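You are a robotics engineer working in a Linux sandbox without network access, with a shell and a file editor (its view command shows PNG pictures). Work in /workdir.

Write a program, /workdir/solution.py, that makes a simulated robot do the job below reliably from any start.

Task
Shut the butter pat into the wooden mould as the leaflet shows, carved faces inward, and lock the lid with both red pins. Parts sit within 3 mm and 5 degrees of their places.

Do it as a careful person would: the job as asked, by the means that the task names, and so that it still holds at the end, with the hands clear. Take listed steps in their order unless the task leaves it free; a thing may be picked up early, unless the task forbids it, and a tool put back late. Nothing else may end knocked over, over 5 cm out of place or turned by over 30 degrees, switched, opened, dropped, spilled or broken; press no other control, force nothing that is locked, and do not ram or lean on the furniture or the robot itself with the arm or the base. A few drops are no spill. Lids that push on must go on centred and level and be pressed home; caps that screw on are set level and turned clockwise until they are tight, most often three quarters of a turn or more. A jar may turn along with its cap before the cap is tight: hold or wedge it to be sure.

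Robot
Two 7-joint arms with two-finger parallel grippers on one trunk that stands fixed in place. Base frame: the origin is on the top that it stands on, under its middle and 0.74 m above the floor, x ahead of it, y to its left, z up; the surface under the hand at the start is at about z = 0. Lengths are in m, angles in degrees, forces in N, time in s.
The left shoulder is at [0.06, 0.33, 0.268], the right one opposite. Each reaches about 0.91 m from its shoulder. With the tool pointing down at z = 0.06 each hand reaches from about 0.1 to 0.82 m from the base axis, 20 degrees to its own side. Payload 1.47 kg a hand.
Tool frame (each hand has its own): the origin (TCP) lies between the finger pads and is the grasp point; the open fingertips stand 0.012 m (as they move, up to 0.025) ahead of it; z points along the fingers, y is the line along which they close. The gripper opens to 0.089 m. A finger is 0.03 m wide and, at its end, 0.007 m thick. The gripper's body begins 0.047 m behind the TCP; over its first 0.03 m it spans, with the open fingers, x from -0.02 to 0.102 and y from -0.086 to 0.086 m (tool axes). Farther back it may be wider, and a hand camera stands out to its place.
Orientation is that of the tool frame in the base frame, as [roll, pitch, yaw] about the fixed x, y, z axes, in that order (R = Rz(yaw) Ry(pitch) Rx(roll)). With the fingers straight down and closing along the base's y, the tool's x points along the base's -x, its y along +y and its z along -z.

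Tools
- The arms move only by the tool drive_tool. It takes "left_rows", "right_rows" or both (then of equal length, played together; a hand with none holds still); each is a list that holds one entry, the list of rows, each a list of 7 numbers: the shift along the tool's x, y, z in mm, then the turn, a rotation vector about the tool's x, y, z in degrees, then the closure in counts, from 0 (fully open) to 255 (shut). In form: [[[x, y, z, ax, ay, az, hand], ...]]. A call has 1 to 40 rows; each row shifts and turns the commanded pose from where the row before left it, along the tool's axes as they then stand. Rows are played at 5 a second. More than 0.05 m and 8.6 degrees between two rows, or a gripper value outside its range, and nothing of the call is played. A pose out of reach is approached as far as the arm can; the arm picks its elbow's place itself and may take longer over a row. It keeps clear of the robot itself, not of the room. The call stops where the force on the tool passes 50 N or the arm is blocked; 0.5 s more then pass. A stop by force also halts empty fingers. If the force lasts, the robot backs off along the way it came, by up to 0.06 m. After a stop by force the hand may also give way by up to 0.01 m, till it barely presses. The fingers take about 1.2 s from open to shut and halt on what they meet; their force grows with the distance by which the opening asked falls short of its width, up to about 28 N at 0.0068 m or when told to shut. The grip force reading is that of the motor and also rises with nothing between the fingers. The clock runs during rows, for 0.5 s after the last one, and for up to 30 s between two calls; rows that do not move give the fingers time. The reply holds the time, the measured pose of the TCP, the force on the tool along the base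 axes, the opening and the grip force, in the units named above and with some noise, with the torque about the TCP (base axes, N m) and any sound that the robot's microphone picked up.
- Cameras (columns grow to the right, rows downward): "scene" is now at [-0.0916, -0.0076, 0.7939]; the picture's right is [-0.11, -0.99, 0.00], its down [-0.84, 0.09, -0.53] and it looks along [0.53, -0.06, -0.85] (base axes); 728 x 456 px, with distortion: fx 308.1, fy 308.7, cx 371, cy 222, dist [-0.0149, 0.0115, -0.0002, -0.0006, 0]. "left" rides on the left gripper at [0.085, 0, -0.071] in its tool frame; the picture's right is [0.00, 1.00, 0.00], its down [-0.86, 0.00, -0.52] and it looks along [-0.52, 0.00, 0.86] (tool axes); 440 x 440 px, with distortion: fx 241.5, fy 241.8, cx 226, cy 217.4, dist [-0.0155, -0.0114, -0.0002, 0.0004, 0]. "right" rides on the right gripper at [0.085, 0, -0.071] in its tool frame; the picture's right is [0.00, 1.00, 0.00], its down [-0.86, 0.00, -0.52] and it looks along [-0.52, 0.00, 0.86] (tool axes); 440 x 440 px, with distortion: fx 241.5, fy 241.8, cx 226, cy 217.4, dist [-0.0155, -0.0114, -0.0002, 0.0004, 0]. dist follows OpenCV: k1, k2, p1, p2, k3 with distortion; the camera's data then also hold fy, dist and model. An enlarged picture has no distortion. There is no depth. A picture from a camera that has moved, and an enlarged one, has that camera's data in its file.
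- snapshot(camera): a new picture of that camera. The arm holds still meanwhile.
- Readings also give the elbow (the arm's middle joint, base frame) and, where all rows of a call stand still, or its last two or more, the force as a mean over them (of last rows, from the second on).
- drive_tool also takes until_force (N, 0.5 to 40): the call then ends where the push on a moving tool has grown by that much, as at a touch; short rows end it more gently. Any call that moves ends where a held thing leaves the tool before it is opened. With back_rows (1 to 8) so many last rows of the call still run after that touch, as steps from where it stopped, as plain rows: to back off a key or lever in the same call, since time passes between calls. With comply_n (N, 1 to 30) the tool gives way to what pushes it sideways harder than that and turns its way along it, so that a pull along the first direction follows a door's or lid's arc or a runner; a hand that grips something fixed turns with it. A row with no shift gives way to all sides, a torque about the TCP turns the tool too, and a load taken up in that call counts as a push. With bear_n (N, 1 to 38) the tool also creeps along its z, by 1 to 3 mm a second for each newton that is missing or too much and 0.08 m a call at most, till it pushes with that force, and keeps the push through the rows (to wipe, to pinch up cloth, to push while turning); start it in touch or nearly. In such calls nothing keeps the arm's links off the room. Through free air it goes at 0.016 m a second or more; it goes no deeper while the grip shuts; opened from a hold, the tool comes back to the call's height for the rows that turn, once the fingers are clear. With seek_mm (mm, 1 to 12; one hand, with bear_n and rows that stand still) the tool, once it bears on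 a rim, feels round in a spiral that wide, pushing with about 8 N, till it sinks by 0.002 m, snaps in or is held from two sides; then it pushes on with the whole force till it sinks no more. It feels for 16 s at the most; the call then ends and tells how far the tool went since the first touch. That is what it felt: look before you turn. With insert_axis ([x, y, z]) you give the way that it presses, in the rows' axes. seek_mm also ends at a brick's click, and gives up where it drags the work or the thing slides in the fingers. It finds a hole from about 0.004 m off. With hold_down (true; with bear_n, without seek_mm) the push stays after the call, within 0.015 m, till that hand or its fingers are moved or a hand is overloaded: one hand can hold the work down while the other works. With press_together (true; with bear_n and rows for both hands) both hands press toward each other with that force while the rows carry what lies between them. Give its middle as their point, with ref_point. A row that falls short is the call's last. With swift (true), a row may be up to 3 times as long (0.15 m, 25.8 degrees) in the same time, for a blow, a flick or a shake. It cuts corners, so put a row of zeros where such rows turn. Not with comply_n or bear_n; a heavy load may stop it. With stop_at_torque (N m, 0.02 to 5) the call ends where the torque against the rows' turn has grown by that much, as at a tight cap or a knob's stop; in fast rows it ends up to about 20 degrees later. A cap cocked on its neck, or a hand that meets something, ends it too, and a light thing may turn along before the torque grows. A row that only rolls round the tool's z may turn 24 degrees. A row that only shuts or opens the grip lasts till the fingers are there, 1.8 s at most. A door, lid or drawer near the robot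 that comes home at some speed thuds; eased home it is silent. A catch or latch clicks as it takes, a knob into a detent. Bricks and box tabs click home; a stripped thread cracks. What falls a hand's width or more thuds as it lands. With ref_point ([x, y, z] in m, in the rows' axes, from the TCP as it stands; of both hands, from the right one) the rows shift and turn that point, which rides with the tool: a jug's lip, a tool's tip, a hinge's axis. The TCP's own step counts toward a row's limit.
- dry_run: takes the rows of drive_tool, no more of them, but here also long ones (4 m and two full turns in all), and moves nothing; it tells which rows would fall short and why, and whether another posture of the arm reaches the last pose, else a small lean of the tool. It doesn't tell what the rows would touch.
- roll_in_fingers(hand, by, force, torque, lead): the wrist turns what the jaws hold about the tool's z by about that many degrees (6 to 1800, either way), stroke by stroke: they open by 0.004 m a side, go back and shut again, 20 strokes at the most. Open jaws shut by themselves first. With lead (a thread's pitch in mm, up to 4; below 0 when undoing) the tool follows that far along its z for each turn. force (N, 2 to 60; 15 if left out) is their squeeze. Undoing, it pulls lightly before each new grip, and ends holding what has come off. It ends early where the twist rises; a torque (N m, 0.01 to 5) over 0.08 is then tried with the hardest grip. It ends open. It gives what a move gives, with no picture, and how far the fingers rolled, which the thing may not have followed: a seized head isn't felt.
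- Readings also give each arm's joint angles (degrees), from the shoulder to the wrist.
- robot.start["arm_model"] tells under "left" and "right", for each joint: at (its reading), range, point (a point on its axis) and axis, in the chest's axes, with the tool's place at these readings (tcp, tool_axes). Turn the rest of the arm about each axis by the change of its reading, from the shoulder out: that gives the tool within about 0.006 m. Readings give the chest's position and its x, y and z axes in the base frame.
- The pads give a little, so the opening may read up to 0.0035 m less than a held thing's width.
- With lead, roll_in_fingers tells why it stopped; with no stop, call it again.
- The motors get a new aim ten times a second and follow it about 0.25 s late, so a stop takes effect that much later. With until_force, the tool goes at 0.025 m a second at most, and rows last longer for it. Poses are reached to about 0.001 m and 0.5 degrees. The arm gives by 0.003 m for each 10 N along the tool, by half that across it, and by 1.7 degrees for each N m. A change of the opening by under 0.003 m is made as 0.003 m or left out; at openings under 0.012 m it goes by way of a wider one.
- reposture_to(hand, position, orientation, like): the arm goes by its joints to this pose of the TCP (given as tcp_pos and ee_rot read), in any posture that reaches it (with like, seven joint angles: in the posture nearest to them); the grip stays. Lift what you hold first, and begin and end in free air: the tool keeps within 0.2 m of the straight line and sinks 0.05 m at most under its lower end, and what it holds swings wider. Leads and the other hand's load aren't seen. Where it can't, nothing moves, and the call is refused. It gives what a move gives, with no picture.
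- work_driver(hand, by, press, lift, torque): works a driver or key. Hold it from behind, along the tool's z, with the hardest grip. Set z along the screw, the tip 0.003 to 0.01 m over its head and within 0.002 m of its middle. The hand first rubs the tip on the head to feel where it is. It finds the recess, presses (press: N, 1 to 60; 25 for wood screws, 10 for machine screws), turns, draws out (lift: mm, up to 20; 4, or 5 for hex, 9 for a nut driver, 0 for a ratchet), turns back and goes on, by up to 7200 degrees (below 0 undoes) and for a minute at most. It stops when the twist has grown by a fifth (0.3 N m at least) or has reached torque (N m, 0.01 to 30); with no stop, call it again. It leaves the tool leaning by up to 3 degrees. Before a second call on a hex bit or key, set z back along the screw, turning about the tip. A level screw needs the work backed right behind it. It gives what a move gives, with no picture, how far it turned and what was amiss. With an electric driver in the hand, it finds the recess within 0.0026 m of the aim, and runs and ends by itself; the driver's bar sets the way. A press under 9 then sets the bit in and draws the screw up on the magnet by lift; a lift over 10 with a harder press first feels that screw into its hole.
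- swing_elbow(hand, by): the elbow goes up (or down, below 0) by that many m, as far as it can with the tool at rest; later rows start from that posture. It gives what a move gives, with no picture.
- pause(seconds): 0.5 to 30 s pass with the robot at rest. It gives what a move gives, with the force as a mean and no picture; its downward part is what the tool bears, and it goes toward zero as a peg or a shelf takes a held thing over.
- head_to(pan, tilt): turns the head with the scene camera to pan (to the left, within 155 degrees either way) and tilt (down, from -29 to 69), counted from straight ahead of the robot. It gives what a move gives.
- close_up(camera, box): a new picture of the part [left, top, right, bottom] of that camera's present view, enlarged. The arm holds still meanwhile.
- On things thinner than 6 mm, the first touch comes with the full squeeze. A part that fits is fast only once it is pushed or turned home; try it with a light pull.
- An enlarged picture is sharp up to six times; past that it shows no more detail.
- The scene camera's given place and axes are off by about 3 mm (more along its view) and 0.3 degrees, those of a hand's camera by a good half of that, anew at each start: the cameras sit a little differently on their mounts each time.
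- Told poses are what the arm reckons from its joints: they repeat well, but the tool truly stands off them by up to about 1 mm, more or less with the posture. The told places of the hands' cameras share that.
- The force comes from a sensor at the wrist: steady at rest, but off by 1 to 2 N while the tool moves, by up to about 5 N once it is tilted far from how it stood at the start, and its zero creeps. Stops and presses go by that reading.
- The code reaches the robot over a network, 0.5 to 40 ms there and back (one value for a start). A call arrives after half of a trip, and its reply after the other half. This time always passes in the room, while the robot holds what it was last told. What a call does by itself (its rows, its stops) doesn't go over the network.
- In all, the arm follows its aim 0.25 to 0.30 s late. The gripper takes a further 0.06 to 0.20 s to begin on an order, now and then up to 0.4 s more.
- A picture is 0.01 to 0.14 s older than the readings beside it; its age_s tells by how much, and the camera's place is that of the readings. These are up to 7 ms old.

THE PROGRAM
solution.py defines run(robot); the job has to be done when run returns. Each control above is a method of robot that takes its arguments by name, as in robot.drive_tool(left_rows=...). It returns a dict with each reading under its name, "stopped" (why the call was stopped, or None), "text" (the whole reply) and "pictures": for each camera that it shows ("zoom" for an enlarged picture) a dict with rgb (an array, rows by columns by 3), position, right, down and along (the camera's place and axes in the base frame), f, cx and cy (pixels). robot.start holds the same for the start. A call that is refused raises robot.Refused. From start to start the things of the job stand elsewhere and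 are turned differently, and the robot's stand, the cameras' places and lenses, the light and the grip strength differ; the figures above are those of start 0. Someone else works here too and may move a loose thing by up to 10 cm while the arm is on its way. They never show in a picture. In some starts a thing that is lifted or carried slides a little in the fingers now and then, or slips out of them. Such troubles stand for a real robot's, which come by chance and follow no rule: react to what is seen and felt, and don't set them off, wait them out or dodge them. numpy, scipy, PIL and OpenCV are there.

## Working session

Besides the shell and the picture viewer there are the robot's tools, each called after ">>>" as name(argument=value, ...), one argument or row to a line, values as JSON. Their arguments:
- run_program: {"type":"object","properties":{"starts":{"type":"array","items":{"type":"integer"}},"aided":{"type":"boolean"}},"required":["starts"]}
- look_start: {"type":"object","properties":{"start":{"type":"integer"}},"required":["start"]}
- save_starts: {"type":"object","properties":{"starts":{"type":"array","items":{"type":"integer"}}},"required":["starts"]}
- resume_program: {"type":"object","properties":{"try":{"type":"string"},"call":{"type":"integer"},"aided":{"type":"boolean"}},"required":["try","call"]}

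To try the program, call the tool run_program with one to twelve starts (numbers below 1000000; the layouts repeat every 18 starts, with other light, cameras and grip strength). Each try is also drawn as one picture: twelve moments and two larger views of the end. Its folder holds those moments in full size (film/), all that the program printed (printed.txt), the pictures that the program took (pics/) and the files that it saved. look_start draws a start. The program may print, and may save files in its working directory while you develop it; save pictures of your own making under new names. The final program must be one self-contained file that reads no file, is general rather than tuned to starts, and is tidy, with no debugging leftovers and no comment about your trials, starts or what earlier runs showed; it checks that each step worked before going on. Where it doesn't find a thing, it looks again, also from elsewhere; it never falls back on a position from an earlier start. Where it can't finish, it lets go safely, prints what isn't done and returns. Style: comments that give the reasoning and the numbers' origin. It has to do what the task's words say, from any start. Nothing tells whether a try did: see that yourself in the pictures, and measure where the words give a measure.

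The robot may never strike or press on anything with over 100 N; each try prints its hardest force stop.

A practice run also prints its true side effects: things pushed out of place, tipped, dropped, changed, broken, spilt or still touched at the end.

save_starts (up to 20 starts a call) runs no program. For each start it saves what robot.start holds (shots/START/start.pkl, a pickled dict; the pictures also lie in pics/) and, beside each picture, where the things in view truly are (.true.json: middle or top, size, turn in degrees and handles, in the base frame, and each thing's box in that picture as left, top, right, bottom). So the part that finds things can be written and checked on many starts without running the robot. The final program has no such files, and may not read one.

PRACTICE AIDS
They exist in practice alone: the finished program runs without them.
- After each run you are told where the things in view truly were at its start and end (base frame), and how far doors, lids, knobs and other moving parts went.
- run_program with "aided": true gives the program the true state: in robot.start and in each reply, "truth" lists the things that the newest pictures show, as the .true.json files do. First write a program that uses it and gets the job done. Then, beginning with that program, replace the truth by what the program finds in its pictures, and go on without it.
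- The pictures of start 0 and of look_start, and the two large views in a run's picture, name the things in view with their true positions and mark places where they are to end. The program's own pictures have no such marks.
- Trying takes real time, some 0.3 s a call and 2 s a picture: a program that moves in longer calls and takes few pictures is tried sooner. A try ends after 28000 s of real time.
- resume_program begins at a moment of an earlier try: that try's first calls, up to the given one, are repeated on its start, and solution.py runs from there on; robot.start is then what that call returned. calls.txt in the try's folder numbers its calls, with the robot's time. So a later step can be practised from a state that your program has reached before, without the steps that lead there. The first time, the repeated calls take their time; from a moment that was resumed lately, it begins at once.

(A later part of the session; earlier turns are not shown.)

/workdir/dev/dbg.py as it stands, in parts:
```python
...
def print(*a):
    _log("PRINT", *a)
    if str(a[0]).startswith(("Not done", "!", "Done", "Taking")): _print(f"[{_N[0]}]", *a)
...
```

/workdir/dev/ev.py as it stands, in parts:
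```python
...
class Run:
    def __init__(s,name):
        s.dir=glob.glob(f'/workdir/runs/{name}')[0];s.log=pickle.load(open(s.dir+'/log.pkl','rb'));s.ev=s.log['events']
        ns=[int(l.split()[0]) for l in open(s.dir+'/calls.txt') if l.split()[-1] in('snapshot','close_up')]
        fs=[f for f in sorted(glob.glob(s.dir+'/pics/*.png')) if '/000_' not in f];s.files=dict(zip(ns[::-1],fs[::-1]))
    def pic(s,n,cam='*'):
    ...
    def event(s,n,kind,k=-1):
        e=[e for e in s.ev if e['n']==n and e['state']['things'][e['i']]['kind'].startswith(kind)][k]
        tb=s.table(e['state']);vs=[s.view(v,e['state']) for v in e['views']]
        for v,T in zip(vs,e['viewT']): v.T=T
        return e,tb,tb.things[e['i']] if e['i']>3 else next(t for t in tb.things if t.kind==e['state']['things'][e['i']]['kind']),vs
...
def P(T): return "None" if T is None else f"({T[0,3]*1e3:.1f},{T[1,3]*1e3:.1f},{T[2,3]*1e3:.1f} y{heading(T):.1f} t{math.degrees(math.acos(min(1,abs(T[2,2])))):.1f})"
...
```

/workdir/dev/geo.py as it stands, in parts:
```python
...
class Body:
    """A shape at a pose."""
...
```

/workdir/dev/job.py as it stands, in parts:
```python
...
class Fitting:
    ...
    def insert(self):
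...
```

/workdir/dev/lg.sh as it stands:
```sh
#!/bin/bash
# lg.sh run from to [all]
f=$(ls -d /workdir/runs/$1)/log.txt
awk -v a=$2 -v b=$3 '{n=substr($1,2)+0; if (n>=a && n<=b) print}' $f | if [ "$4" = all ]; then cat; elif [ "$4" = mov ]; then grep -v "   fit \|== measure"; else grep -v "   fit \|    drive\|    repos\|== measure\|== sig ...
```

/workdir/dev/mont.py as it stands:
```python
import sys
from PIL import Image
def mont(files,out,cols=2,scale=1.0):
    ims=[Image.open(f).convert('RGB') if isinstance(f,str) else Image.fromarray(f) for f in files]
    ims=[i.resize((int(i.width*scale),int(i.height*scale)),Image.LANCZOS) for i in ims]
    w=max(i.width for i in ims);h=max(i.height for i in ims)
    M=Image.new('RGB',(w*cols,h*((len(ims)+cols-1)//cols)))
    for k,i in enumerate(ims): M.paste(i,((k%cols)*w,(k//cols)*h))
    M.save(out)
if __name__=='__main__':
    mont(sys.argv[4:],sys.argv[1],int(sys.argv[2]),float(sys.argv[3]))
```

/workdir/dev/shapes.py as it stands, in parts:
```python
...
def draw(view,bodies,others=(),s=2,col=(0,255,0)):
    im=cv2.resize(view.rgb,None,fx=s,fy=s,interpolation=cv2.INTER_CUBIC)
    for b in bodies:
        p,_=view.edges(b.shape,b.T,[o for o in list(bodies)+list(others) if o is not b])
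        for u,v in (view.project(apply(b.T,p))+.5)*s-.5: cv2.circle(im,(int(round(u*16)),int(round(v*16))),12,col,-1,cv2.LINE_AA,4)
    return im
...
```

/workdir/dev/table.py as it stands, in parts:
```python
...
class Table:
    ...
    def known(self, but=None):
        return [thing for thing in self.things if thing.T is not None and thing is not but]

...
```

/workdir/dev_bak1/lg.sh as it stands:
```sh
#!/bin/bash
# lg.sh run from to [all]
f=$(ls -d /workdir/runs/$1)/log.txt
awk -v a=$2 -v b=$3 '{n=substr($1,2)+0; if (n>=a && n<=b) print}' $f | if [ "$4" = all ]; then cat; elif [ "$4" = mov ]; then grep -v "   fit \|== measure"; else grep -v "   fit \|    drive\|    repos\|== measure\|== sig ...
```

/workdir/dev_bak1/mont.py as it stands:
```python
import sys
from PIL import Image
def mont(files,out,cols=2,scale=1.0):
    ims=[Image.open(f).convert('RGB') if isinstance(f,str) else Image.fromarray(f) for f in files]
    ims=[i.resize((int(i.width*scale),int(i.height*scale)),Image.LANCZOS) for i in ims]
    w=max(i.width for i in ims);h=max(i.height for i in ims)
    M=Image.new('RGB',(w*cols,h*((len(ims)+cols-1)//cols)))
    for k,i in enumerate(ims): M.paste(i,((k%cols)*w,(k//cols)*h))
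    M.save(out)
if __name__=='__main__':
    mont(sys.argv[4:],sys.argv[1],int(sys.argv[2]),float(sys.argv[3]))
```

```bash
cd /workdir; dev/lg.sh 020_start77 167 334 | grep -v "^\[[0-9]* [0-9]*s\]       [a-z]" | head -120
```

```text
[167 277s] DROPPED tall side 11 29
[167 277s] TROUBLE in carry dropped the tall side
[167 277s] TROUBLE in bring dropped the tall side
[167 277s] TROUBLE in run dropped the tall side
[167 277s] PRINT Taking stock again, as dropped the tall side.
[167 277s] == recover tall side
[167 277s] == clear_hand tall side
[168 278s] == withdraw tall side
[168 278s] == retrieve  tall side
[168 278s] == look_twice   0.15
[176 296s] == survey 
[185 306s] == review 
[185 306s] == look_twice   0.13
[191 323s] == run tall side
[191 323s] == lodged tall side
[191 323s] == approach tall side
[191 323s] == choose tall side
[196 340s] == hover tall side
[204 345s] == pick tall side
[208 351s] == bring tall side
[208 351s] == carry tall side 
[208 351s] == withdraw tall side
[218 370s] == insert tall side
[220 370s]   slid [ 0.44  1.01 -6.33 -0.15  0.34 -0.04] off seat [  1.57  -0.48 123.31  -0.1    0.25  -0.03] m0.90
[221 372s] == pass_gate tall side 0.008
[226 378s]   slid [ 0.11 -0.11 -0.07 -0.2  -0.01 -0.02] off seat [-1.17 -0.5  17.94 -0.18  0.25 -0.12] m0.89
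[234 385s]     pause r 0 (161.5,120.2,81.8 y113.1 t19.9) F[-0.5 -0.1  0.1] o10.0 g21.3  
[238 385s]   slid [ 0.29  0.02 -0.51  0.19 -0.25  0.  ] off seat [ 0.2  -0.25 -0.02 -0.01 -0.05 -0.19] m0.90
[239 387s] == finish tall side
[239 387s] == withdraw tall side
[245 392s]   off seat [ 0.26 -0.13  0.1   0.16 -0.08 -0.2 ] m0.92
[245 392s] == run tall side
[245 392s] == lodged tall side
[245 392s] == approach tall side
[245 392s] == choose tall side
[245 392s] == check_on  
[251 407s] == hover tall side
[259 411s] == pick tall side
[263 419s] TROUBLE in pick the fingers missed the tall side
[263 419s] TROUBLE in run the fingers missed the tall side
[263 419s] PRINT Taking stock again, as the fingers missed the tall side.
[263 419s] == recover tall side
[263 419s] == clear_hand tall side
[263 419s] == withdraw tall side
[265 423s] == retrieve  tall side
[265 423s] == look_twice   0.15
[274 440s] == survey 
[285 478s] == review 
[285 478s] == look_twice   0.13
[293 496s] == run tall side
[293 496s] == lodged tall side
[293 496s] == survey 
[303 505s] == search  tall side
[303 505s] == retrieve  tall side 
[303 505s] == look_twice   0.15
[314 558s] == retrieve  tall side 
[314 558s] == look_twice   0.15
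[323 597s] == read_faces  tall side
[334 620s] TROUBLE in read_faces the carved face of a tall side can't be told
[334 620s] TROUBLE in lodged the carved face of a tall side can't be told
[334 620s] TROUBLE in run the carved face of a tall side can't be told
[334 620s] PRINT Taking stock again, as the carved face of a tall side can't be told.
[334 620s] == recover tall side
[334 620s] == clear_hand tall side
[334 620s] == survey 
```

```bash
cd /workdir; dev/lg.sh 020_start77 245 334 all | grep -v "TEXT\|== measure" | awk '/fit/{c++; if(c>3) next} !/fit/{c=0} {print}' | cut -c1-170 | head -130
```

```text
[245 392s]      fit base 1 m0.89 q0.87 s0.77 (195.9,142.4,0.1 y113.0 t0.3) [-0.79  1.02  1.2   0.17  0.05 -0.22]
[245 392s]      fit tall side 2 m0.92 q0.90 s0.88 (159.7,127.4,9.0 y-66.9 t0.1) [ 0.27 -0.22  0.07  0.09 -0.15 -0.15]
[245 392s]      fit tall side 4 m0.92 q0.91 s0.69 (159.8,127.4,9.0 y-66.9 t0.1) [-0.01  0.09  0.02  0.07  0.06 -0.04]
[245 392s]   off seat [ 0.26 -0.13  0.1   0.16 -0.08 -0.2 ] m0.92
[245 392s] == run tall side
[245 392s] == lodged tall side
[245 392s] == approach tall side
[245 392s] == choose tall side
[245 392s] == check_on  
[246 396s]     drive r 1 (161.5,120.0,164.0 y113.1 t19.9) F[-0.4 -0.1 -0.1] o73.6 g0.1  
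[247 399s]     repos l 0 (541.0,357.2,345.1 y-53.4 t17.3) F[-0.2 -0.2 -0.6] o72.8 g0.1  dq2
[248 400s]     repos l 0 (300.7,949.7,567.0 y5.4 t37.9) F[-0.8  0.3 -0.7] o72.8 g0.0  dq7
[249 402s]     repos l 0 (187.2,849.8,369.8 y75.4 t3.8) F[-0.4  0.2 -0.2] o72.8 g0.1  dq7
[250 405s]     repos r 0 (615.0,81.3,385.4 y112.6 t44.3) F[-0.3 -0.3  0.1] o73.6 g0.1  dq1
[251 407s]     repos r 0 (360.0,125.6,147.3 y116.5 t37.9) F[ 0.1 -0.4  0.3] o73.6 g0.2  dq0
[251 407s] == hover tall side
[252 407s]      fit base 1 m0.92 q0.91 s0.75 (196.0,143.4,-0.6 y113.2 t0.2) [ 0.15  0.51  0.58  0.13 -0.09 -0.03]
[252 407s]      fit tall side 1 m0.93 q0.89 s0.65 (297.0,173.4,9.8 y34.0 t10.7) [-1.59  1.78  0.93  0.48  0.67  0.15]
[252 407s]      fit tall side 1 m0.93 q0.89 s0.65 (297.0,173.4,9.8 y34.0 t10.7) [-1.6   1.78  0.92  0.48  0.68  0.15]
[254 409s]     drive r 4 (350.6,135.3,131.8 y116.1 t38.4) F[ 0.  -0.1 -0.3] o73.6 g0.0  
[255 409s]      fit base 1 m0.91 q0.88 s0.75 (195.8,143.2,-0.8 y113.2 t0.3) [-0.12  0.28 -0.23  0.06 -0.06  0.  ]
[255 409s]      fit tall side 1 m0.91 q0.87 s0.66 (296.9,173.2,9.8 y34.0 t10.7) [-0.47  0.16 -0.05  0.04  0.12  0.06]
[255 409s]      fit tall side 1 m0.91 q0.87 s0.66 (296.9,173.1,9.7 y34.0 t10.8) [-0.49  0.17 -0.12  0.04  0.16  0.07]
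[257 411s]     drive r 6 (339.2,146.2,112.3 y116.1 t38.4) F[-0.6 -0.3 -0.1] o73.6 g0.0  
[258 411s]      fit base 1 m0.94 q0.91 s0.68 (196.0,143.4,-0.5 y113.2 t0.3) [ 0.1  -0.34  0.23 -0.02  0.02 -0.03]
[258 411s]      fit tall side 1 m0.81 q0.80 s0.64 (296.8,173.3,10.1 y34.1 t11.2) [-0.19  0.39  0.44  0.26  0.54  0.01]
[258 411s]      fit tall side 1 m0.81 q0.80 s0.64 (296.8,173.4,10.1 y34.1 t11.2) [-0.18  0.39  0.44  0.26  0.54  0.01]
[259 411s] == pick tall side
[260 413s]     drive r 2 (335.3,148.5,106.4 y115.6 t38.3) F[-0.1 -0.3 -0.1] o73.6 g0.1  
[261 415s]     drive r 6 (323.1,160.5,84.0 y115.6 t38.3) F[-0.2  0.   0. ] o73.6 g0.0  
[262 417s]     drive r 1 (323.1,160.5,84.4 y115.6 t38.3) F[-0.2  0.   0. ] o0.0 g16.9  
[263 419s]     drive r 1 (323.0,160.5,84.4 y115.6 t38.3) F[-0.1 -0.1 -0.1] o73.3 g0.0  
[263 419s] TROUBLE in pick the fingers missed the tall side
[263 419s] TROUBLE in run the fingers missed the tall side
[263 419s] PRINT Taking stock again, as the fingers missed the tall side.
[263 419s] == recover tall side
[263 419s] == clear_hand tall side
[263 419s] == withdraw tall side
[264 420s]     drive r 6 (322.8,160.5,115.2 y115.6 t38.3) F[ 0.  -0.3  0. ] o73.3 g0.1  
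[265 423s]     drive r 11 (322.6,160.5,165.4 y115.6 t38.4) F[ 0.1 -0.1 -0.2] o73.3 g0.0  
[265 423s] == retrieve  tall side
[265 423s] == look_twice   0.15
[266 425s]     repos r 0 (389.4,26.6,183.7 y120.0 t56.1) F[-0.1 -0.1 -0.3] o73.3 g0.1  dq1
[267 425s]      fit base 1 m0.83 q0.85 s0.74 (196.1,143.3,-0.5 y113.2 t0.1) [-0.17 -0.02  0.08 -0.21  0.06 -0.  ]
[268 429s]     repos r 0 (593.2,-385.6,401.3 y51.6 t33.9) F[-0.5 -0.1 -0.1] o73.3 g0.1  dq10
[269 431s]     repos r 0 (301.0,-851.9,483.7 y-42.4 t27.2) F[-0.2  0.   0.3] o73.3 g0.1  dq6
[270 433s]     repos r 0 (188.4,-849.4,370.1 y-75.2 t4.2) F[-0.3 -0.1 -0.1] o73.3 g0.0  dq9
[271 436s]     repos l 0 (408.0,668.9,491.6 y-16.2 t10.8) F[-0.2  0.1 -0.5] o72.8 g0.1  dq8
[272 438s]     repos l 0 (565.3,466.0,327.2 y-104.0 t12.7) F[-0.7  0.  -0.4] o72.8 g0.1  dq1
[273 440s]     repos l 0 (451.8,261.1,183.8 y-150.3 t56.3) F[-0.2  0.3 -0.2] o72.8 g0.0  dq0
[274 440s]      fit base 1 m0.90 q0.89 s0.70 (196.0,142.2,-0.3 y113.3 t0.2) [-0.94  0.54  0.21  0.1   0.13  0.06]
[274 440s]      fit tall side 2 m0.95 q0.93 s0.71 (297.9,174.0,10.2 y33.9 t10.4) [ 1.05  0.38  0.45  0.15 -0.55  0.06]
[274 440s]      fit tall side 2 m0.94 q0.93 s0.71 (297.9,174.0,10.2 y33.9 t10.4) [ 0.    0.01 -0.    0.01 -0.    0.  ]
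[274 440s]       found None True
[274 440s] == survey 
[275 470s]     repos r 0 (188.1,-850.1,370.0 y-75.2 t4.3) F[-0.3  0.1  0.2] o73.3 g0.0  dq9
[276 473s]     repos l 0 (496.2,549.3,403.7 y-57.6 t2.6) F[-0.4  0.1 -0.6] o72.8 g0.1  dq1
[277 475s]     repos l 0 (230.2,849.2,529.9 y38.0 t22.7) F[-0.3  0.1 -0.3] o72.8 g0.1  dq7
[278 476s]     repos l 0 (187.5,850.1,369.3 y75.4 t4.2) F[-0.2 -0.1 -0.8] o72.8 g0.1  dq9
[279 477s]     repos r 0 (188.0,-850.1,370.0 y-75.2 t4.2) F[-0.2  0.1  0.3] o73.3 g0.2  dq9
[285 478s]       leaflet (622.4,-145.1,-1.1 y-87.1 t0.2)  
[285 478s]       base (196.1,143.3,-0.5 y113.2 t0.1)  
[285 478s]       board (305.6,-181.7,2.0 y-85.4 t0.3)  
[285 478s]       rack (325.5,397.1,-1.6 y-77.1 t0.4)  
[285 478s]       tall side None  
[285 478s]       tall side (159.4,127.2,9.7 y-67.0 t0.1)  fitted
[285 478s]       low side (325.7,186.0,-0.0 y35.0 t0.1) unfaced 
[285 478s]       low side (354.4,403.6,7.6 y103.4 t2.2)  
[285 478s]       lid (365.7,-291.3,14.9 y92.1 t0.4)  
[285 478s]       butter (200.4,-108.3,12.2 y0.0 t1.4)  
[285 478s]       pin (242.3,-206.8,28.7 y4.6 t0.3)  
[285 478s]       pin (247.5,-271.6,28.9 y4.6 t0.3)  
[285 478s] == review 
[285 478s] == look_twice   0.13
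[286 487s]     repos r 0 (188.0,-850.1,370.0 y-75.2 t4.3) F[-0.1  0.2 -0.2] o73.3 g0.1  dq9
[287 489s]     repos l 0 (413.6,650.0,391.6 y7.9 t17.1) F[-0.5  0.3 -0.5] o72.8 g0.0  dq3
[288 491s]     repos l 0 (483.1,343.0,387.2 y-55.8 t28.9) F[-0.3 -0.5 -0.5] o72.8 g0.1  dq2
[289 493s]     repos l 0 (281.9,292.5,210.8 y-120.3 t56.4) F[-0.1  0.  -0.1] o72.8 g0.1  dq0
[290 493s]      fit base 1 m0.87 q0.88 s0.83 (196.5,141.6,0.3 y113.2 t0.3) [-1.72  0.35  0.73  0.1   0.29  0.02]
[291 494s]     repos r 0 (187.8,-850.1,370.1 y-75.2 t4.3) F[-0.2  0.4  0.2] o73.3 g0.0  dq9
[292 496s]     repos l 0 (368.8,142.9,210.7 y-180.0 t56.3) F[-0.6  0.2 -0.4] o72.8 g0.1  dq0
[293 496s]      fit base 1 m0.90 q0.91 s0.81 (196.0,143.0,-0.1 y113.2 t0.2) [ 1.48 -0.14 -0.33  0.07 -0.22 -0.01]
[293 496s]      fit base 2 m0.89 q0.90 s0.82 (196.5,141.6,0.3 y113.2 t0.3) [-0.01  0.    0.02  0.01  0.01  0.  ]
[293 496s]      fit tall side 2 m0.92 q0.90 s0.75 (159.3,125.7,10.1 y-66.8 t0.5) [-0.27 -0.36 -0.4  -0.48  0.16  0.17]
[293 496s]       review True [  0.01  40.48   9.69  -0.11  -0.5  179.99]
[293 496s] == run tall side
[293 496s] == lodged tall side
[293 496s] == survey 
[294 498s]     repos r 0 (187.8,-850.1,370.1 y-75.2 t4.3) F[0.1 0.2 0.2] o73.3 g0.1  dq9
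[295 500s]     repos l 0 (474.4,483.8,379.6 y-50.8 t11.0) F[-0.4  0.2 -0.3] o72.8 g0.1  dq3
[296 503s]     repos l 0 (187.5,850.4,369.9 y75.4 t4.2) F[-0.6 -0.5  0.2] o72.8 g0.0  dq8
[297 504s]     repos r 0 (187.8,-850.1,370.1 y-75.2 t4.3) F[-0.1  0.1  0. ] o73.3 g0.1  dq9
[303 505s]       leaflet (622.4,-145.1,-1.1 y-87.1 t0.2)  
[303 505s]       base (196.5,141.6,0.3 y113.2 t0.3)  
[303 505s]       board (305.6,-181.7,2.0 y-85.4 t0.3)  
[303 505s]       rack (325.5,397.1,-1.6 y-77.1 t0.4)  
[303 505s]       tall side None  
[303 505s]       tall side (159.3,125.7,10.1 y-66.8 t0.5)  fitted
[303 505s]       low side (325.7,186.0,-0.0 y35.0 t0.1) unfaced 
[303 505s]       low side (354.4,403.6,7.6 y103.4 t2.2)  
[303 505s]       lid (365.7,-291.3,14.9 y92.1 t0.4)  
[303 505s]       butter (200.4,-108.3,12.2 y0.0 t1.4)  
[303 505s]       pin (242.3,-206.8,28.7 y4.6 t0.3)  
[303 505s]       pin (247.5,-271.6,28.9 y4.6 t0.3)  
[303 505s] == search  tall side
[303 505s] == retrieve  tall side 
[303 505s] == look_twice   0.15
[304 513s]     repos r 0 (187.8,-850.1,370.1 y-75.2 t4.3) F[-0.3  0.1  0. ] o73.3 g0.2  dq9
[305 515s]     repos l 0 (502.9,382.2,443.1 y82.2 t17.4) F[-0.6 -0.2 -0.5] o72.8 g0.1  dq0
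[306 517s]     repos l 0 (302.7,3.2,183.5 y90.0 t56.3) F[-0.6  0.2 -0.5] o72.8 g0.0  dq0
[307 517s]      fit base 1 m0.85 q0.84 s0.67 (196.8,143.4,0.1 y113.2 t0.1) [ 1.58 -1.04 -0.11 -0.04 -0.23  0.02]
[308 519s]     repos r 0 (187.9,-850.0,370.1 y-75.2 t4.3) F[-0.3 -0.1 -0.1] o73.3 g0.0  dq9
[309 525s]     repos l 0 (518.6,266.7,211.0 y-110.7 t39.0) F[-0.4  0.1 -0.4] o72.8 g0.0  dq0
[310 526s]     repos l 0 (451.5,263.0,183.8 y-149.6 t56.3) F[-0.4  0.   0. ] o72.8 g0.1  dq0
[311 526s]      fit base 1 m0.90 q0.89 s0.70 (195.7,142.4,-0.1 y113.2 t0.2) [-0.45  1.45 -0.29  0.08  0.14  0.01]
[311 526s]      fit tall side 2 m0.95 q0.93 s0.75 (298.5,174.1,10.7 y33.9 t10.5) [ 1.48  0.17  1.06  0.11 -0.44  0.12]
[311 526s]      fit tall side 2 m0.95 q0.93 s0.75 (298.5,174.1,10.7 y33.9 t10.5) [-0.  0.  0.  0. -0.  0.]
[311 526s]       found None True
[312 557s]     repos r 0 (187.9,-850.0,370.1 y-75.2 t4.3) F[-0.4  0.   0. ] o73.3 g0.0  dq9
[313 558s]     repos l 0 (387.9,261.0,285.0 y-134.8 t36.2) F[-0.2  0.  -0.4] o72.8 g0.1  dq5
[314 558s]      fit leaflet 1 m0.88 q0.80 s0.28 (618.3,-152.4,-1.1 y-86.3 t0.3) [ 7.04 -4.45  0.04  0.03  0.05  0.73]
[314 558s]      fit base 1 m0.72 q0.72 s0.99 (195.9,141.6,-0.3 y113.2 t0.1) [-1.28  1.52 -0.5  -0.    0.02  0.02]
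[314 558s]      fit board 1 m0.91 q0.86 s0.49 (300.4,-183.7,1.8 y-85.3 t0.4) [ 1.56 -5.37 -0.18 -0.02 -0.11  0.11]
[314 558s] == retrieve  tall side 
[314 558s] == look_twice   0.15
[315 560s]     repos r 0 (187.9,-850.1,370.1 y-75.2 t4.3) F[-0.4 -0.1  0.2] o73.3 g0.1  dq9
[316 562s]     repos l 0 (369.1,141.6,183.1 y180.0 t56.2) F[-0.4 -0.1 -0.5] o72.8 g0.0  dq0
[317 562s]      fit base 1 m0.91 q0.92 s0.81 (196.1,142.7,0.0 y113.2 t0.2) [-0.41  0.98 -0.13  0.1   0.04 -0.03]
[318 563s]     repos r 0 (188.0,-850.0,370.1 y-75.2 t4.3) F[-0.4  0.  -0.1] o73.3 g0.0  dq9
[319 565s]     repos l 0 (282.6,291.1,183.3 y-120.4 t56.2) F[ 0.1  0.1 -0.5] o72.8 g0.0  dq1
```

```bash
cd /workdir; python3 dev/ev.py 020_start77:258:tall 020_start77:274:tall; ls runs/020_start77 | head; grep -n "DROPPED\|PRINT\|found\|real time" runs/020_start77/log.txt | cut -d: -f2- | cut -c1-130 | tail -n +42 | awk '{k=$3" "$7" "$8" "$9" "$10; c[k]++; if(c[k]<4) print}'
```

```text
calls.txt
film
film.png
log.pkl
log.txt
pics
printed.txt
solution.py
[1122 2004s] PRINT Taking stock again, as dropped the tall side.
[1132 2025s]       found (368.0,203.4,4.9 y33.2 t89.9) True
[1167 2085s] PRINT Taking stock again, as the tall side has to be laid down in a better way.
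[1187 2128s]       found (381.4,180.3,-0.1 y-30.0 t0.7) True
[1315 2301s] DROPPED low side 16 18
[1315 2301s] PRINT Taking stock again, as dropped the low side.
[1322 2311s]       found (236.6,94.0,78.2 y-8.5 t0.6) True
[1444 2491s] PRINT Taking stock again, as no hand can take the low side.
[1470 2536s] PRINT Taking stock again, as no hand can take the low side.
[1493 2571s] PRINT Taking stock again, as no hand can take the low side.
[2048 3399s] PRINT Taking stock again, as the carved face of a low side can't be told.
[2051 3405s] PRINT Not done: low side, low side, butter, lid, pin, pin.
[2051 3405s] real time 7958.514557123184 cpu 917.915065721
```

View /workdir/pics/a.png

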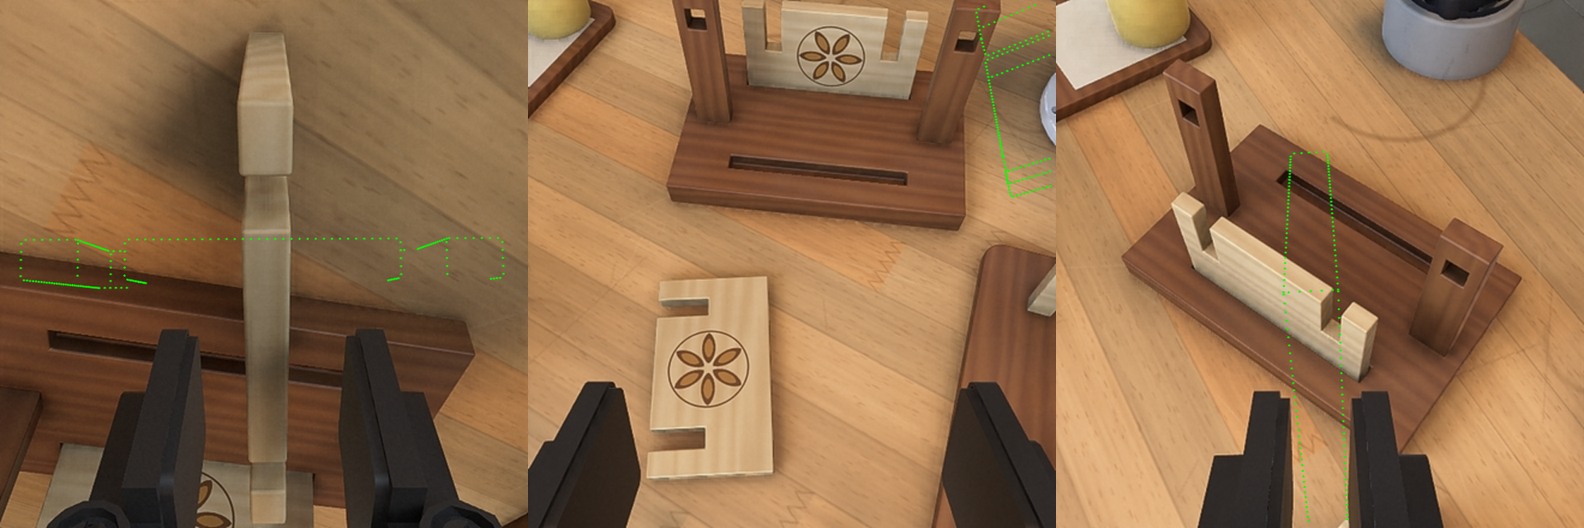

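```bash
cd /workdir; ls runs/020_start77/pics/*.png | wc -l; grep -c "snapshot\|close_up" runs/020_start77/calls.txt; ls runs/020_start77/pics | grep png | sed -n '1,8p;$p'; tail -3 runs/020_start77/calls.txt; du -sh runs; df -h /workdir | tail -1
```

```text
763
760
000_left.png
000_right.png
000_scene.png
002_zoom.png
005_zoom.png
016_scene.png
017_zoom.png
018_zoom.png
997_zoom.png
2049 3401.5 s reposture_to
2050 3403.7 s reposture_to
2051 3405.1 s reposture_to
2.4G	runs
/dev/vda        252G  3.8G   78G   5% /
```

```bash
cd /workdir; sed -i "s|fs=\[f for f in sorted(glob.glob(s.dir+'/pics/\*.png')) if|fs=[f for f in sorted(glob.glob(s.dir+'/pics/*.png'),key=lambda f:int(f.split('/')[-1].split('_')[0])) if|" dev/ev.py; python3 dev/ev.py 020_start77:258:tall 020_start77:274:tall
```

```text
(no output)
```

View /workdir/pics/a.png

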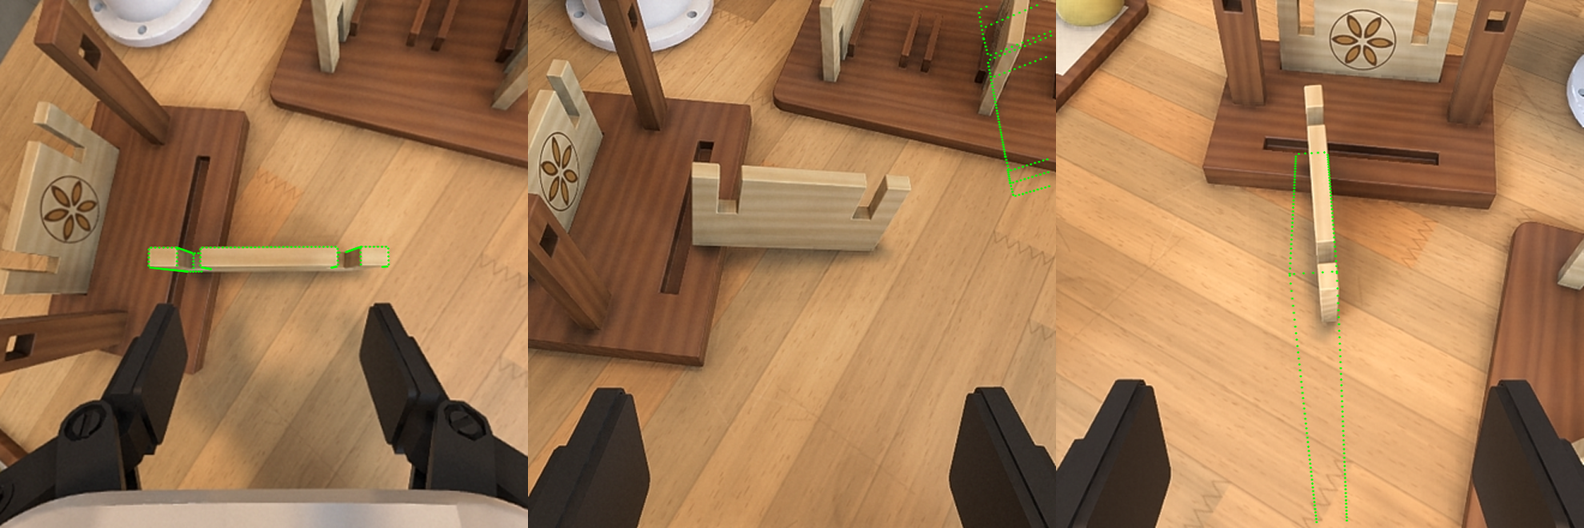

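```bash
cd /workdir; dev/lg.sh 020_start76 651 1030 | grep -v "^\[[0-9]* [0-9]*s\]       \(leaf\|base\|board\|rack\|tall\|low\|lid\|butter\)" | grep -v "look_twice\|TROUBLE in \(run\|approach\)\|== review\|== clear\|== lodged\|== run\|== recover\|review True\|withdraw" | cut -c1-120 | head -120
```

```text
[651 889s] DROPPED pin 11 16
[651 889s] TROUBLE in carry dropped the pin
[651 889s] TROUBLE in bring dropped the pin
[651 889s] PRINT Taking stock again, as dropped the pin.
[653 892s] == retrieve  pin
[661 904s]       found None True
[661 904s] == survey 
[671 920s]       pin (700.2,-222.4,5.0 y32.9 t0.0)  
[671 920s]       pin (661.5,-252.2,3.2 y-128.3 t0.0)  
[679 937s] == approach pin
[679 937s] == choose pin
[685 952s] == hover pin
[688 957s] == survey 
[697 964s]       pin (700.2,-222.4,5.0 y33.0 t0.0)  
[697 964s]       pin (661.5,-252.2,3.2 y-128.3 t0.0)  
[697 964s] == choose pin
[701 975s] == hover pin
[705 980s] == choose pin
[705 980s] == check_on  
[707 984s] TROUBLE in choose no hand can take the pin
[707 984s] PRINT Taking stock again, as no hand can take the pin.
[708 987s] == retrieve  pin
[715 998s]       found (695.3,-220.8,11.6 y28.6 t14.4) True
[715 998s] == survey 
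[724 1013s]       pin (695.3,-220.8,11.6 y28.6 t14.4)  
[724 1013s]       pin (661.5,-252.2,3.2 y-128.3 t0.0)  
[733 1030s] == approach pin
[733 1030s] == choose pin
[733 1030s] == check_on  
[740 1053s] == hover pin
[747 1060s] == choose pin
[747 1060s] == check_on  
[749 1064s] == hover pin
[756 1071s] == choose pin
[756 1071s] == check_on  
[758 1075s] == hover pin
[762 1079s] PRINT Taking stock again, as the pin isn't where it was seen.
[762 1079s] == retrieve  pin
[770 1092s]       found (696.2,-222.6,9.1 y29.7 t10.9) True
[770 1092s] == survey 
[779 1108s]       pin (696.2,-222.6,9.1 y29.7 t10.9)  
[779 1108s]       pin (664.3,-254.3,3.0 y-133.4 t0.3)  
[787 1124s] == approach pin
[787 1124s] == choose pin
[787 1124s] == check_on  
[793 1138s] == hover pin
[797 1143s] == choose pin
[797 1143s] == check_on  
[800 1152s] == hover pin
[804 1156s] == choose pin
[804 1156s] == check_on  
[804 1156s] TROUBLE in choose no hand can take the pin
[804 1156s] PRINT Taking stock again, as no hand can take the pin.
[804 1156s] == retrieve  pin
[812 1169s]       found (696.3,-222.3,10.4 y29.2 t12.7) True
[812 1169s] == survey 
[822 1187s]       pin (696.3,-222.3,10.4 y29.2 t12.7)  
[822 1187s]       pin (664.3,-254.3,3.0 y-133.4 t0.3)  
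[830 1203s] == approach pin
[830 1203s] == choose pin
[830 1203s] == check_on  
[835 1221s] == hover pin
[839 1226s] == choose pin
[839 1226s] == check_on  
[841 1234s] == hover pin
[849 1238s] == pick pin
[853 1243s] TROUBLE in pick the fingers missed the pin
[853 1243s] PRINT Taking stock again, as the fingers missed the pin.
[855 1250s] == retrieve  pin
[864 1264s]       found None True
[864 1264s] == survey 
[873 1280s]       pin (695.5,-228.2,5.0 y39.9 t0.5)  
[873 1280s]       pin (664.1,-253.9,2.8 y-133.2 t0.3)  
[881 1296s] == approach pin
[881 1296s] == choose pin
[881 1296s] == check_on  
[888 1317s] == hover pin
[892 1322s] == choose pin
[892 1322s] == check_on  
[895 1327s] TROUBLE in choose no hand can take the pin
[895 1327s] PRINT Taking stock again, as no hand can take the pin.
[896 1330s] == retrieve  pin
[904 1342s]       found None True
[904 1342s] == survey 
[913 1358s]       pin (694.7,-228.7,5.0 y39.9 t0.0)  
[913 1358s]       pin (664.1,-253.9,2.8 y-133.2 t0.3)  
[921 1376s] == approach pin
[921 1376s] == choose pin
[921 1376s] == check_on  
[929 1396s] == hover pin
[937 1400s] == pick pin
[941 1407s] PRINT Taking stock again, as the pin has to be laid down in a better way.
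[943 1413s] == lay_down pin
[943 1413s] == carry pin 
[948 1428s]     pause r 0 (519.0,99.9,25.0 y-90.1 t0.1) F[0.2 0.9 0.4] o9.6 g22.0  
[952 1436s] == retrieve  pin
[960 1449s]       found (519.3,82.4,6.4 y90.1 t0.7) True
[960 1449s] == survey 
[970 1459s]       pin (519.3,82.4,6.4 y90.1 t0.7)  
[970 1459s]       pin (664.1,-253.9,2.8 y-133.2 t0.3)  
[979 1478s] == approach pin
[979 1478s] == choose pin
[981 1483s] == hover pin
[985 1487s] == choose pin
[985 1487s] == check_on  
[985 1487s] TROUBLE in choose no hand can take the pin
[985 1487s] PRINT Taking stock again, as no hand can take the pin.
[985 1487s] == retrieve  pin
[993 1504s]       found (519.9,82.8,4.7 y89.9 t0.4) True
[993 1504s] == survey 
[1002 1512s]       pin (519.9,82.8,4.7 y89.9 t0.4)  
[1002 1512s]       pin (664.1,-253.9,2.8 y-133.2 t0.3)  
[1011 1527s] == approach pin
[1011 1527s] == choose pin
[1011 1527s] == check_on  
[1013 1532s] == hover pin
[1020 1538s] == choose pin
[1020 1538s] == check_on  
[1020 1538s] TROUBLE in choose no hand can take the pin
[1020 1538s] PRINT Taking stock again, as no hand can take the pin.
```

```bash
cd /workdir; dev/lg.sh 020_start76 653 661 all | grep -i "fit" | sort -t q -k2 -r | head -8; dev/lg.sh 020_start76 979 985 all | cut -c1-150;  cat > dev/q2.py <<'E'
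import sys; sys.path.insert(0,'/workdir/dev')
from ev import *
# best event of a kind at a call
name,n,kind=sys.argv[1].split(':');R=Run(name);n=int(n)
es=[e for e in R.ev if e['n']==n and e['state']['things'][e['i']]['kind'].startswith(kind)]
k=int(np.argmax([e['match']*(.3+e['seen']) for e in es]))
e,tb,th,views=R.event(n,kind,k);print(e['match'],e['seen'],P(e['T']))
mont([draw(v,[Body(th.shape,e['T'])],tb.known(th),1.8) for v in views],'/workdir/pics/a.png',2,1)
E
python3 dev/q2.py 020_start76:661:pin
```

```text
[661 904s]      fit pin 2 m0.91 q0.88 s0.89 (672.3,-261.8,4.7 y48.3 t2.1) [-0.01 -0.    0.    0.   -0.16  0.13]
[661 904s]      fit pin 2 m0.91 q0.88 s0.89 (672.3,-261.8,4.7 y48.2 t1.9) [-1.09 -1.61 -0.32  0.   -1.9   3.19]
[656 895s]      fit base 1 m0.90 q0.87 s0.28 (477.7,-146.8,-1.1 y128.9 t0.2) [ 0.97 -0.16 -0.07  0.05  0.    0.11]
[661 904s]      fit pin 2 m0.90 q0.85 s0.98 (695.1,-222.2,7.0 y30.4 t3.9) [  0.68  -8.09  -6.15   0.   -11.25   7.9 ]
[661 904s]      fit pin 2 m0.89 q0.84 s0.97 (695.2,-222.2,6.9 y30.5 t3.7) [ 0.01 -0.05 -0.05  0.   -0.19  0.16]
[661 904s]      fit pin 2 m0.88 q0.81 s0.86 (695.1,-222.8,6.4 y35.2 t2.1) [ 1.15 -2.35  1.41  0.02 -2.11  5.22]
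[661 904s]      fit pin 2 m0.89 q0.81 s0.86 (695.0,-222.7,6.6 y35.7 t2.6) [ 0.04  0.16  0.2   0.   -0.49  0.45]
[661 904s]      fit base 1 m0.82 q0.81 s0.13 (477.4,-146.1,-0.9 y128.7 t0.1) [ 0.79 -0.14  0.21 -0.09 -0.15 -0.22]
[979 1478s]      fit base 1 m0.89 q0.87 s0.49 (477.1,-147.5,-0.9 y128.7 t0.1) [ 0.5   0.6   0.28  0.08 -0.15 -0.08]
[979 1478s]      fit base 2 m0.90 q0.88 s0.42 (477.9,-147.5,-1.2 y128.8 t0.2) [ 0.01 -0.01  0.02 -0.   -0.01 -0.  ]
[979 1478s]      fit lid 2 m0.84 q0.84 s0.81 (478.1,-147.2,66.8 y128.8 t0.1) [ 0.01 -0.    0.01  0.04  0.07  0.  ]
[979 1478s]       review True [-0.2  -0.37 67.99  0.02 -0.09 -0.01] [  -0.51    0.83   18.63    0.05    0.13 -135.01]
[979 1478s] == run pin
[979 1478s] == lodged pin
[979 1478s] == approach pin
[979 1478s] == choose pin
[980 1481s]     drive l 1 (566.5,2.0,209.7 y-120.5 t56.3) F[ 0.1  1.  -0.5] o20.0 g0.0  
[981 1483s]     repos l 0 (519.6,81.6,107.9 y-89.9 t0.7) F[ 0.4  1.  -0.7] o20.0 g0.1  dq1
[981 1483s] == hover pin
[982 1483s]      fit pin 1 m0.99 q0.93 s1.00 (520.9,80.9,5.1 y89.9 t0.2) [-1.47 -1.6  -1.24 -0.    0.9  -0.17]
[982 1483s]      fit pin 1 m0.99 q0.93 s1.00 (520.9,80.9,5.1 y89.9 t0.2) [-1.48 -1.6  -1.24 -0.    0.89 -0.16]
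[983 1483s]      fit pin 1 m0.99 q0.94 s1.00 (520.6,81.6,3.7 y89.8 t0.6) [ 0.69  0.29 -1.42  0.   -0.81 -0.07]
[983 1483s]      fit pin 1 m0.99 q0.94 s1.00 (520.6,81.6,3.7 y89.8 t0.6) [ 0.7   0.29 -1.43 -0.   -0.82 -0.07]
[983 1483s] == withdraw pin
[984 1485s]     drive l 6 (520.0,81.5,138.0 y-89.9 t0.7) F[ 0.2  1.  -0.7] o20.0 g0.2  
[985 1487s]     drive l 6 (519.1,81.7,165.2 y-89.9 t0.7) F[ 0.1  0.9 -0.8] o20.0 g0.0  
[985 1487s] == choose pin
[985 1487s] == check_on  
[985 1487s] TROUBLE in choose no hand can take the pin
[985 1487s] TROUBLE in approach no hand can take the pin
[985 1487s] TROUBLE in run no hand can take the pin
[985 1487s] PRINT Taking stock again, as no hand can take the pin.
[985 1487s] == recover pin
[985 1487s] == clear_hand pin
[985 1487s] == withdraw pin
[985 1487s] == retrieve  pin
[985 1487s] == look_twice   0.15
0.8984977954444672 0.976401179941003 (695.1,-222.2,7.0 y30.4 t3.9)
```

View /workdir/pics/a.png

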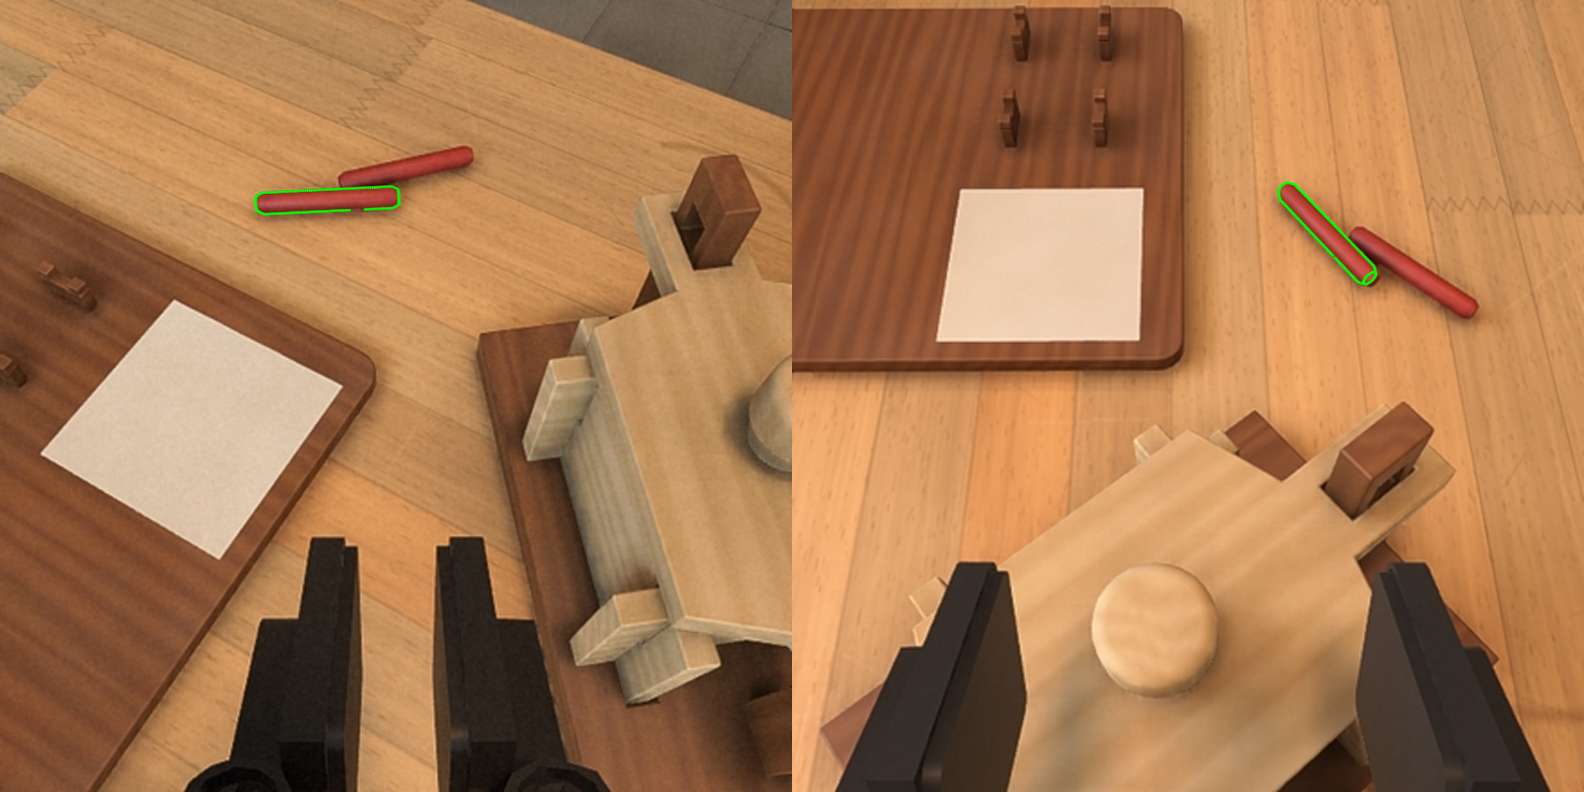

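```bash
cd /workdir; for x in "75 546 555" "79 162 180" "79 627 645" "79 1066 1084" "79 1117 1125"; do set -- $x; echo "== $x"; dev/lg.sh 020_start$1 $2 $3 all | grep "fit\|lay_down\|pause" | sort -t q -k2 -r | awk '!s[$4]++ || s[$4]<3' | head -6| cut -c1-150; dev/lg.sh 020_start$1 $3 $(($3+14)) | grep "^\[[0-9]* [0-9]*s\]       \(tall\|low\|lid\|pin\)" | grep -v fitted | head -5; done
```

```text
== 75 546 555
[555 833s]      fit board 1 m0.72 q0.74 s0.73 (305.0,-233.5,-1.3 y-104.6 t0.3) [ 0.74 -0.15 -1.22 -0.14 -0.11  0.03]
[549 822s]      fit board 1 m0.74 q0.73 s0.39 (305.4,-232.8,-0.1 y-104.6 t0.1) [ 0.08 -0.67 -0.11 -0.11  0.02  0.03]
[555 833s]      fit lid 2 m0.60 q0.59 s1.00 (362.4,-112.8,3.9 y45.1 t8.3) [-0.19  0.57  0.99  0.69  0.87 -0.25]
[555 833s]      fit lid 2 m0.53 q0.53 s1.00 (362.9,-113.2,3.0 y45.5 t8.2) [-3.24 -2.79  2.96 -6.41  5.09  0.77]
[563 869s]       lid (366.7,-113.0,-3.0 y47.2 t1.8)  
[563 869s]       pin (237.5,-235.8,27.0 y-14.6 t0.1)  
[563 869s]       pin (221.1,-298.7,27.0 y-14.6 t0.1)  
== 79 162 180
[175 267s]      fit base 1 m0.86 q0.83 s0.17 (334.4,119.8,-2.8 y162.9 t0.3) [-1.21 -2.18  0.52 -0.23  0.04  0.13]
[180 277s]      fit base 1 m0.80 q0.74 s0.09 (331.6,120.6,-2.8 y162.8 t0.1) [ 2.89  0.06  0.02  0.21 -0.   -0.16]
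[180 277s]      fit tall side 2 m0.66 q0.66 s1.00 (561.8,141.0,-5.2 y149.7 t0.8) [-3.22 -2.79 -5.16  0.81  0.14 -0.28]
[180 277s]      fit tall side 2 m0.66 q0.66 s1.00 (561.8,141.0,-5.2 y149.7 t0.8) [-0.3  -1.66 -6.91  0.9   0.03 -0.29]
[168 255s]     pause r 0 (188.4,-849.8,369.8 y-75.3 t4.3) F[0.1 0.3 0. ] o11.9 g0.1  
[164 242s] == lay_down tall side
[190 315s]       tall side (564.7,138.9,-0.4 y150.5 t0.2)  
[190 315s]       low side (237.4,371.6,8.1 y88.9 t0.9)  
[190 315s]       low side (357.8,369.9,7.4 y89.3 t0.3)  
[190 315s]       lid (363.3,-259.0,12.3 y87.0 t0.6)  
[190 315s]       pin (264.1,-212.1,28.3 y0.1 t0.1)  
== 79 627 645
[645 1099s]      fit low side 2 m0.81 q0.79 s1.00 (560.3,258.2,-3.2 y179.7 t0.9) [-0.51  1.9  -3.7   0.55  0.83 -0.43]
[645 1099s]      fit low side 2 m0.81 q0.79 s1.00 (560.3,258.2,-3.2 y179.7 t0.9) [-0.   -0.   -0.01 -0.    0.    0.  ]
[645 1099s]      fit rack 1 m0.82 q0.75 s0.18 (327.4,372.7,-3.5 y-90.7 t0.4) [-1.04  5.29 -1.08 -0.02  0.05 -0.51]
[640 1089s]      fit rack 1 m0.92 q0.75 s0.06 (322.1,371.7,-2.4 y-90.2 t0.4) [-1.29 -2.51 -0.02 -0.    0.01 -1.1 ]
[633 1078s]     pause r 0 (559.9,237.8,27.7 y-90.0 t35.0) F[-0.5 -0.2  1.1] o68.6 g25.5  
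[629 1064s] == lay_down low side
[653 1135s]       low side (565.9,256.8,0.2 y0.3 t0.3) unfaced 
[653 1135s]       lid (363.3,-259.0,12.3 y87.0 t0.6)  
[653 1135s]       pin (264.1,-212.1,28.3 y0.1 t0.1)  
[653 1135s]       pin (264.3,-277.1,28.5 y0.1 t0.1)  
== 79 1066 1084
[1084 1738s]      fit base 1 m0.95 q0.87 s0.11 (331.2,118.2,-3.6 y162.8 t0.1) [ 3.01  0.13 -1.98  0.17  0.07  0.84]
[1084 1738s]      fit pin 2 m0.90 q0.85 s1.00 (542.9,61.9,-3.4 y0.2 t0.2) [ 2.54  1.93 -7.72 -0.   -0.18  0.38]
[1084 1738s]      fit pin 2 m0.89 q0.84 s1.00 (543.1,61.9,-3.4 y-179.8 t0.2) [-2.22 -1.41 -8.38 -0.    0.22  0.17]
[1079 1727s]      fit base 1 m0.86 q0.78 s0.13 (334.1,117.4,-1.7 y162.0 t0.2) [-0.26 -0.81 -0.18 -0.01 -0.04 -0.89]
[1072 1715s]     pause r 0 (188.7,-849.9,369.6 y-75.4 t4.4) F[-0.2 -1.   0. ] o0.0 g21.2  
[1068 1702s] == lay_down pin
[1092 1752s]       pin (543.0,60.7,7.9 y0.4 t1.0)  
== 79 1117 1125
[1117 1800s]      fit pin 1 m1.00 q0.94 s1.00 (542.4,60.7,3.0 y-0.1 t0.2) [ 2.87  2.38  0.22 -0.    0.    0.18]
[1125 1814s]      fit pin 2 m0.90 q0.84 s1.00 (545.2,61.8,-4.2 y-0.0 t1.1) [-0.01 -0.   -0.01 -0.    0.03 -0.01]
[1125 1814s]      fit base 1 m0.91 q0.83 s0.11 (331.5,118.9,-3.2 y162.7 t0.0) [ 2.57  0.42 -1.35  0.23  0.14  1.29]
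[1120 1803s]      fit base 1 m0.85 q0.78 s0.13 (334.1,118.5,-1.8 y161.4 t0.3) [ 0.22 -1.83 -0.43 -0.1  -0.06 -1.5 ]
[1133 1828s]       pin (545.4,60.9,5.2 y0.3 t0.2)  
```

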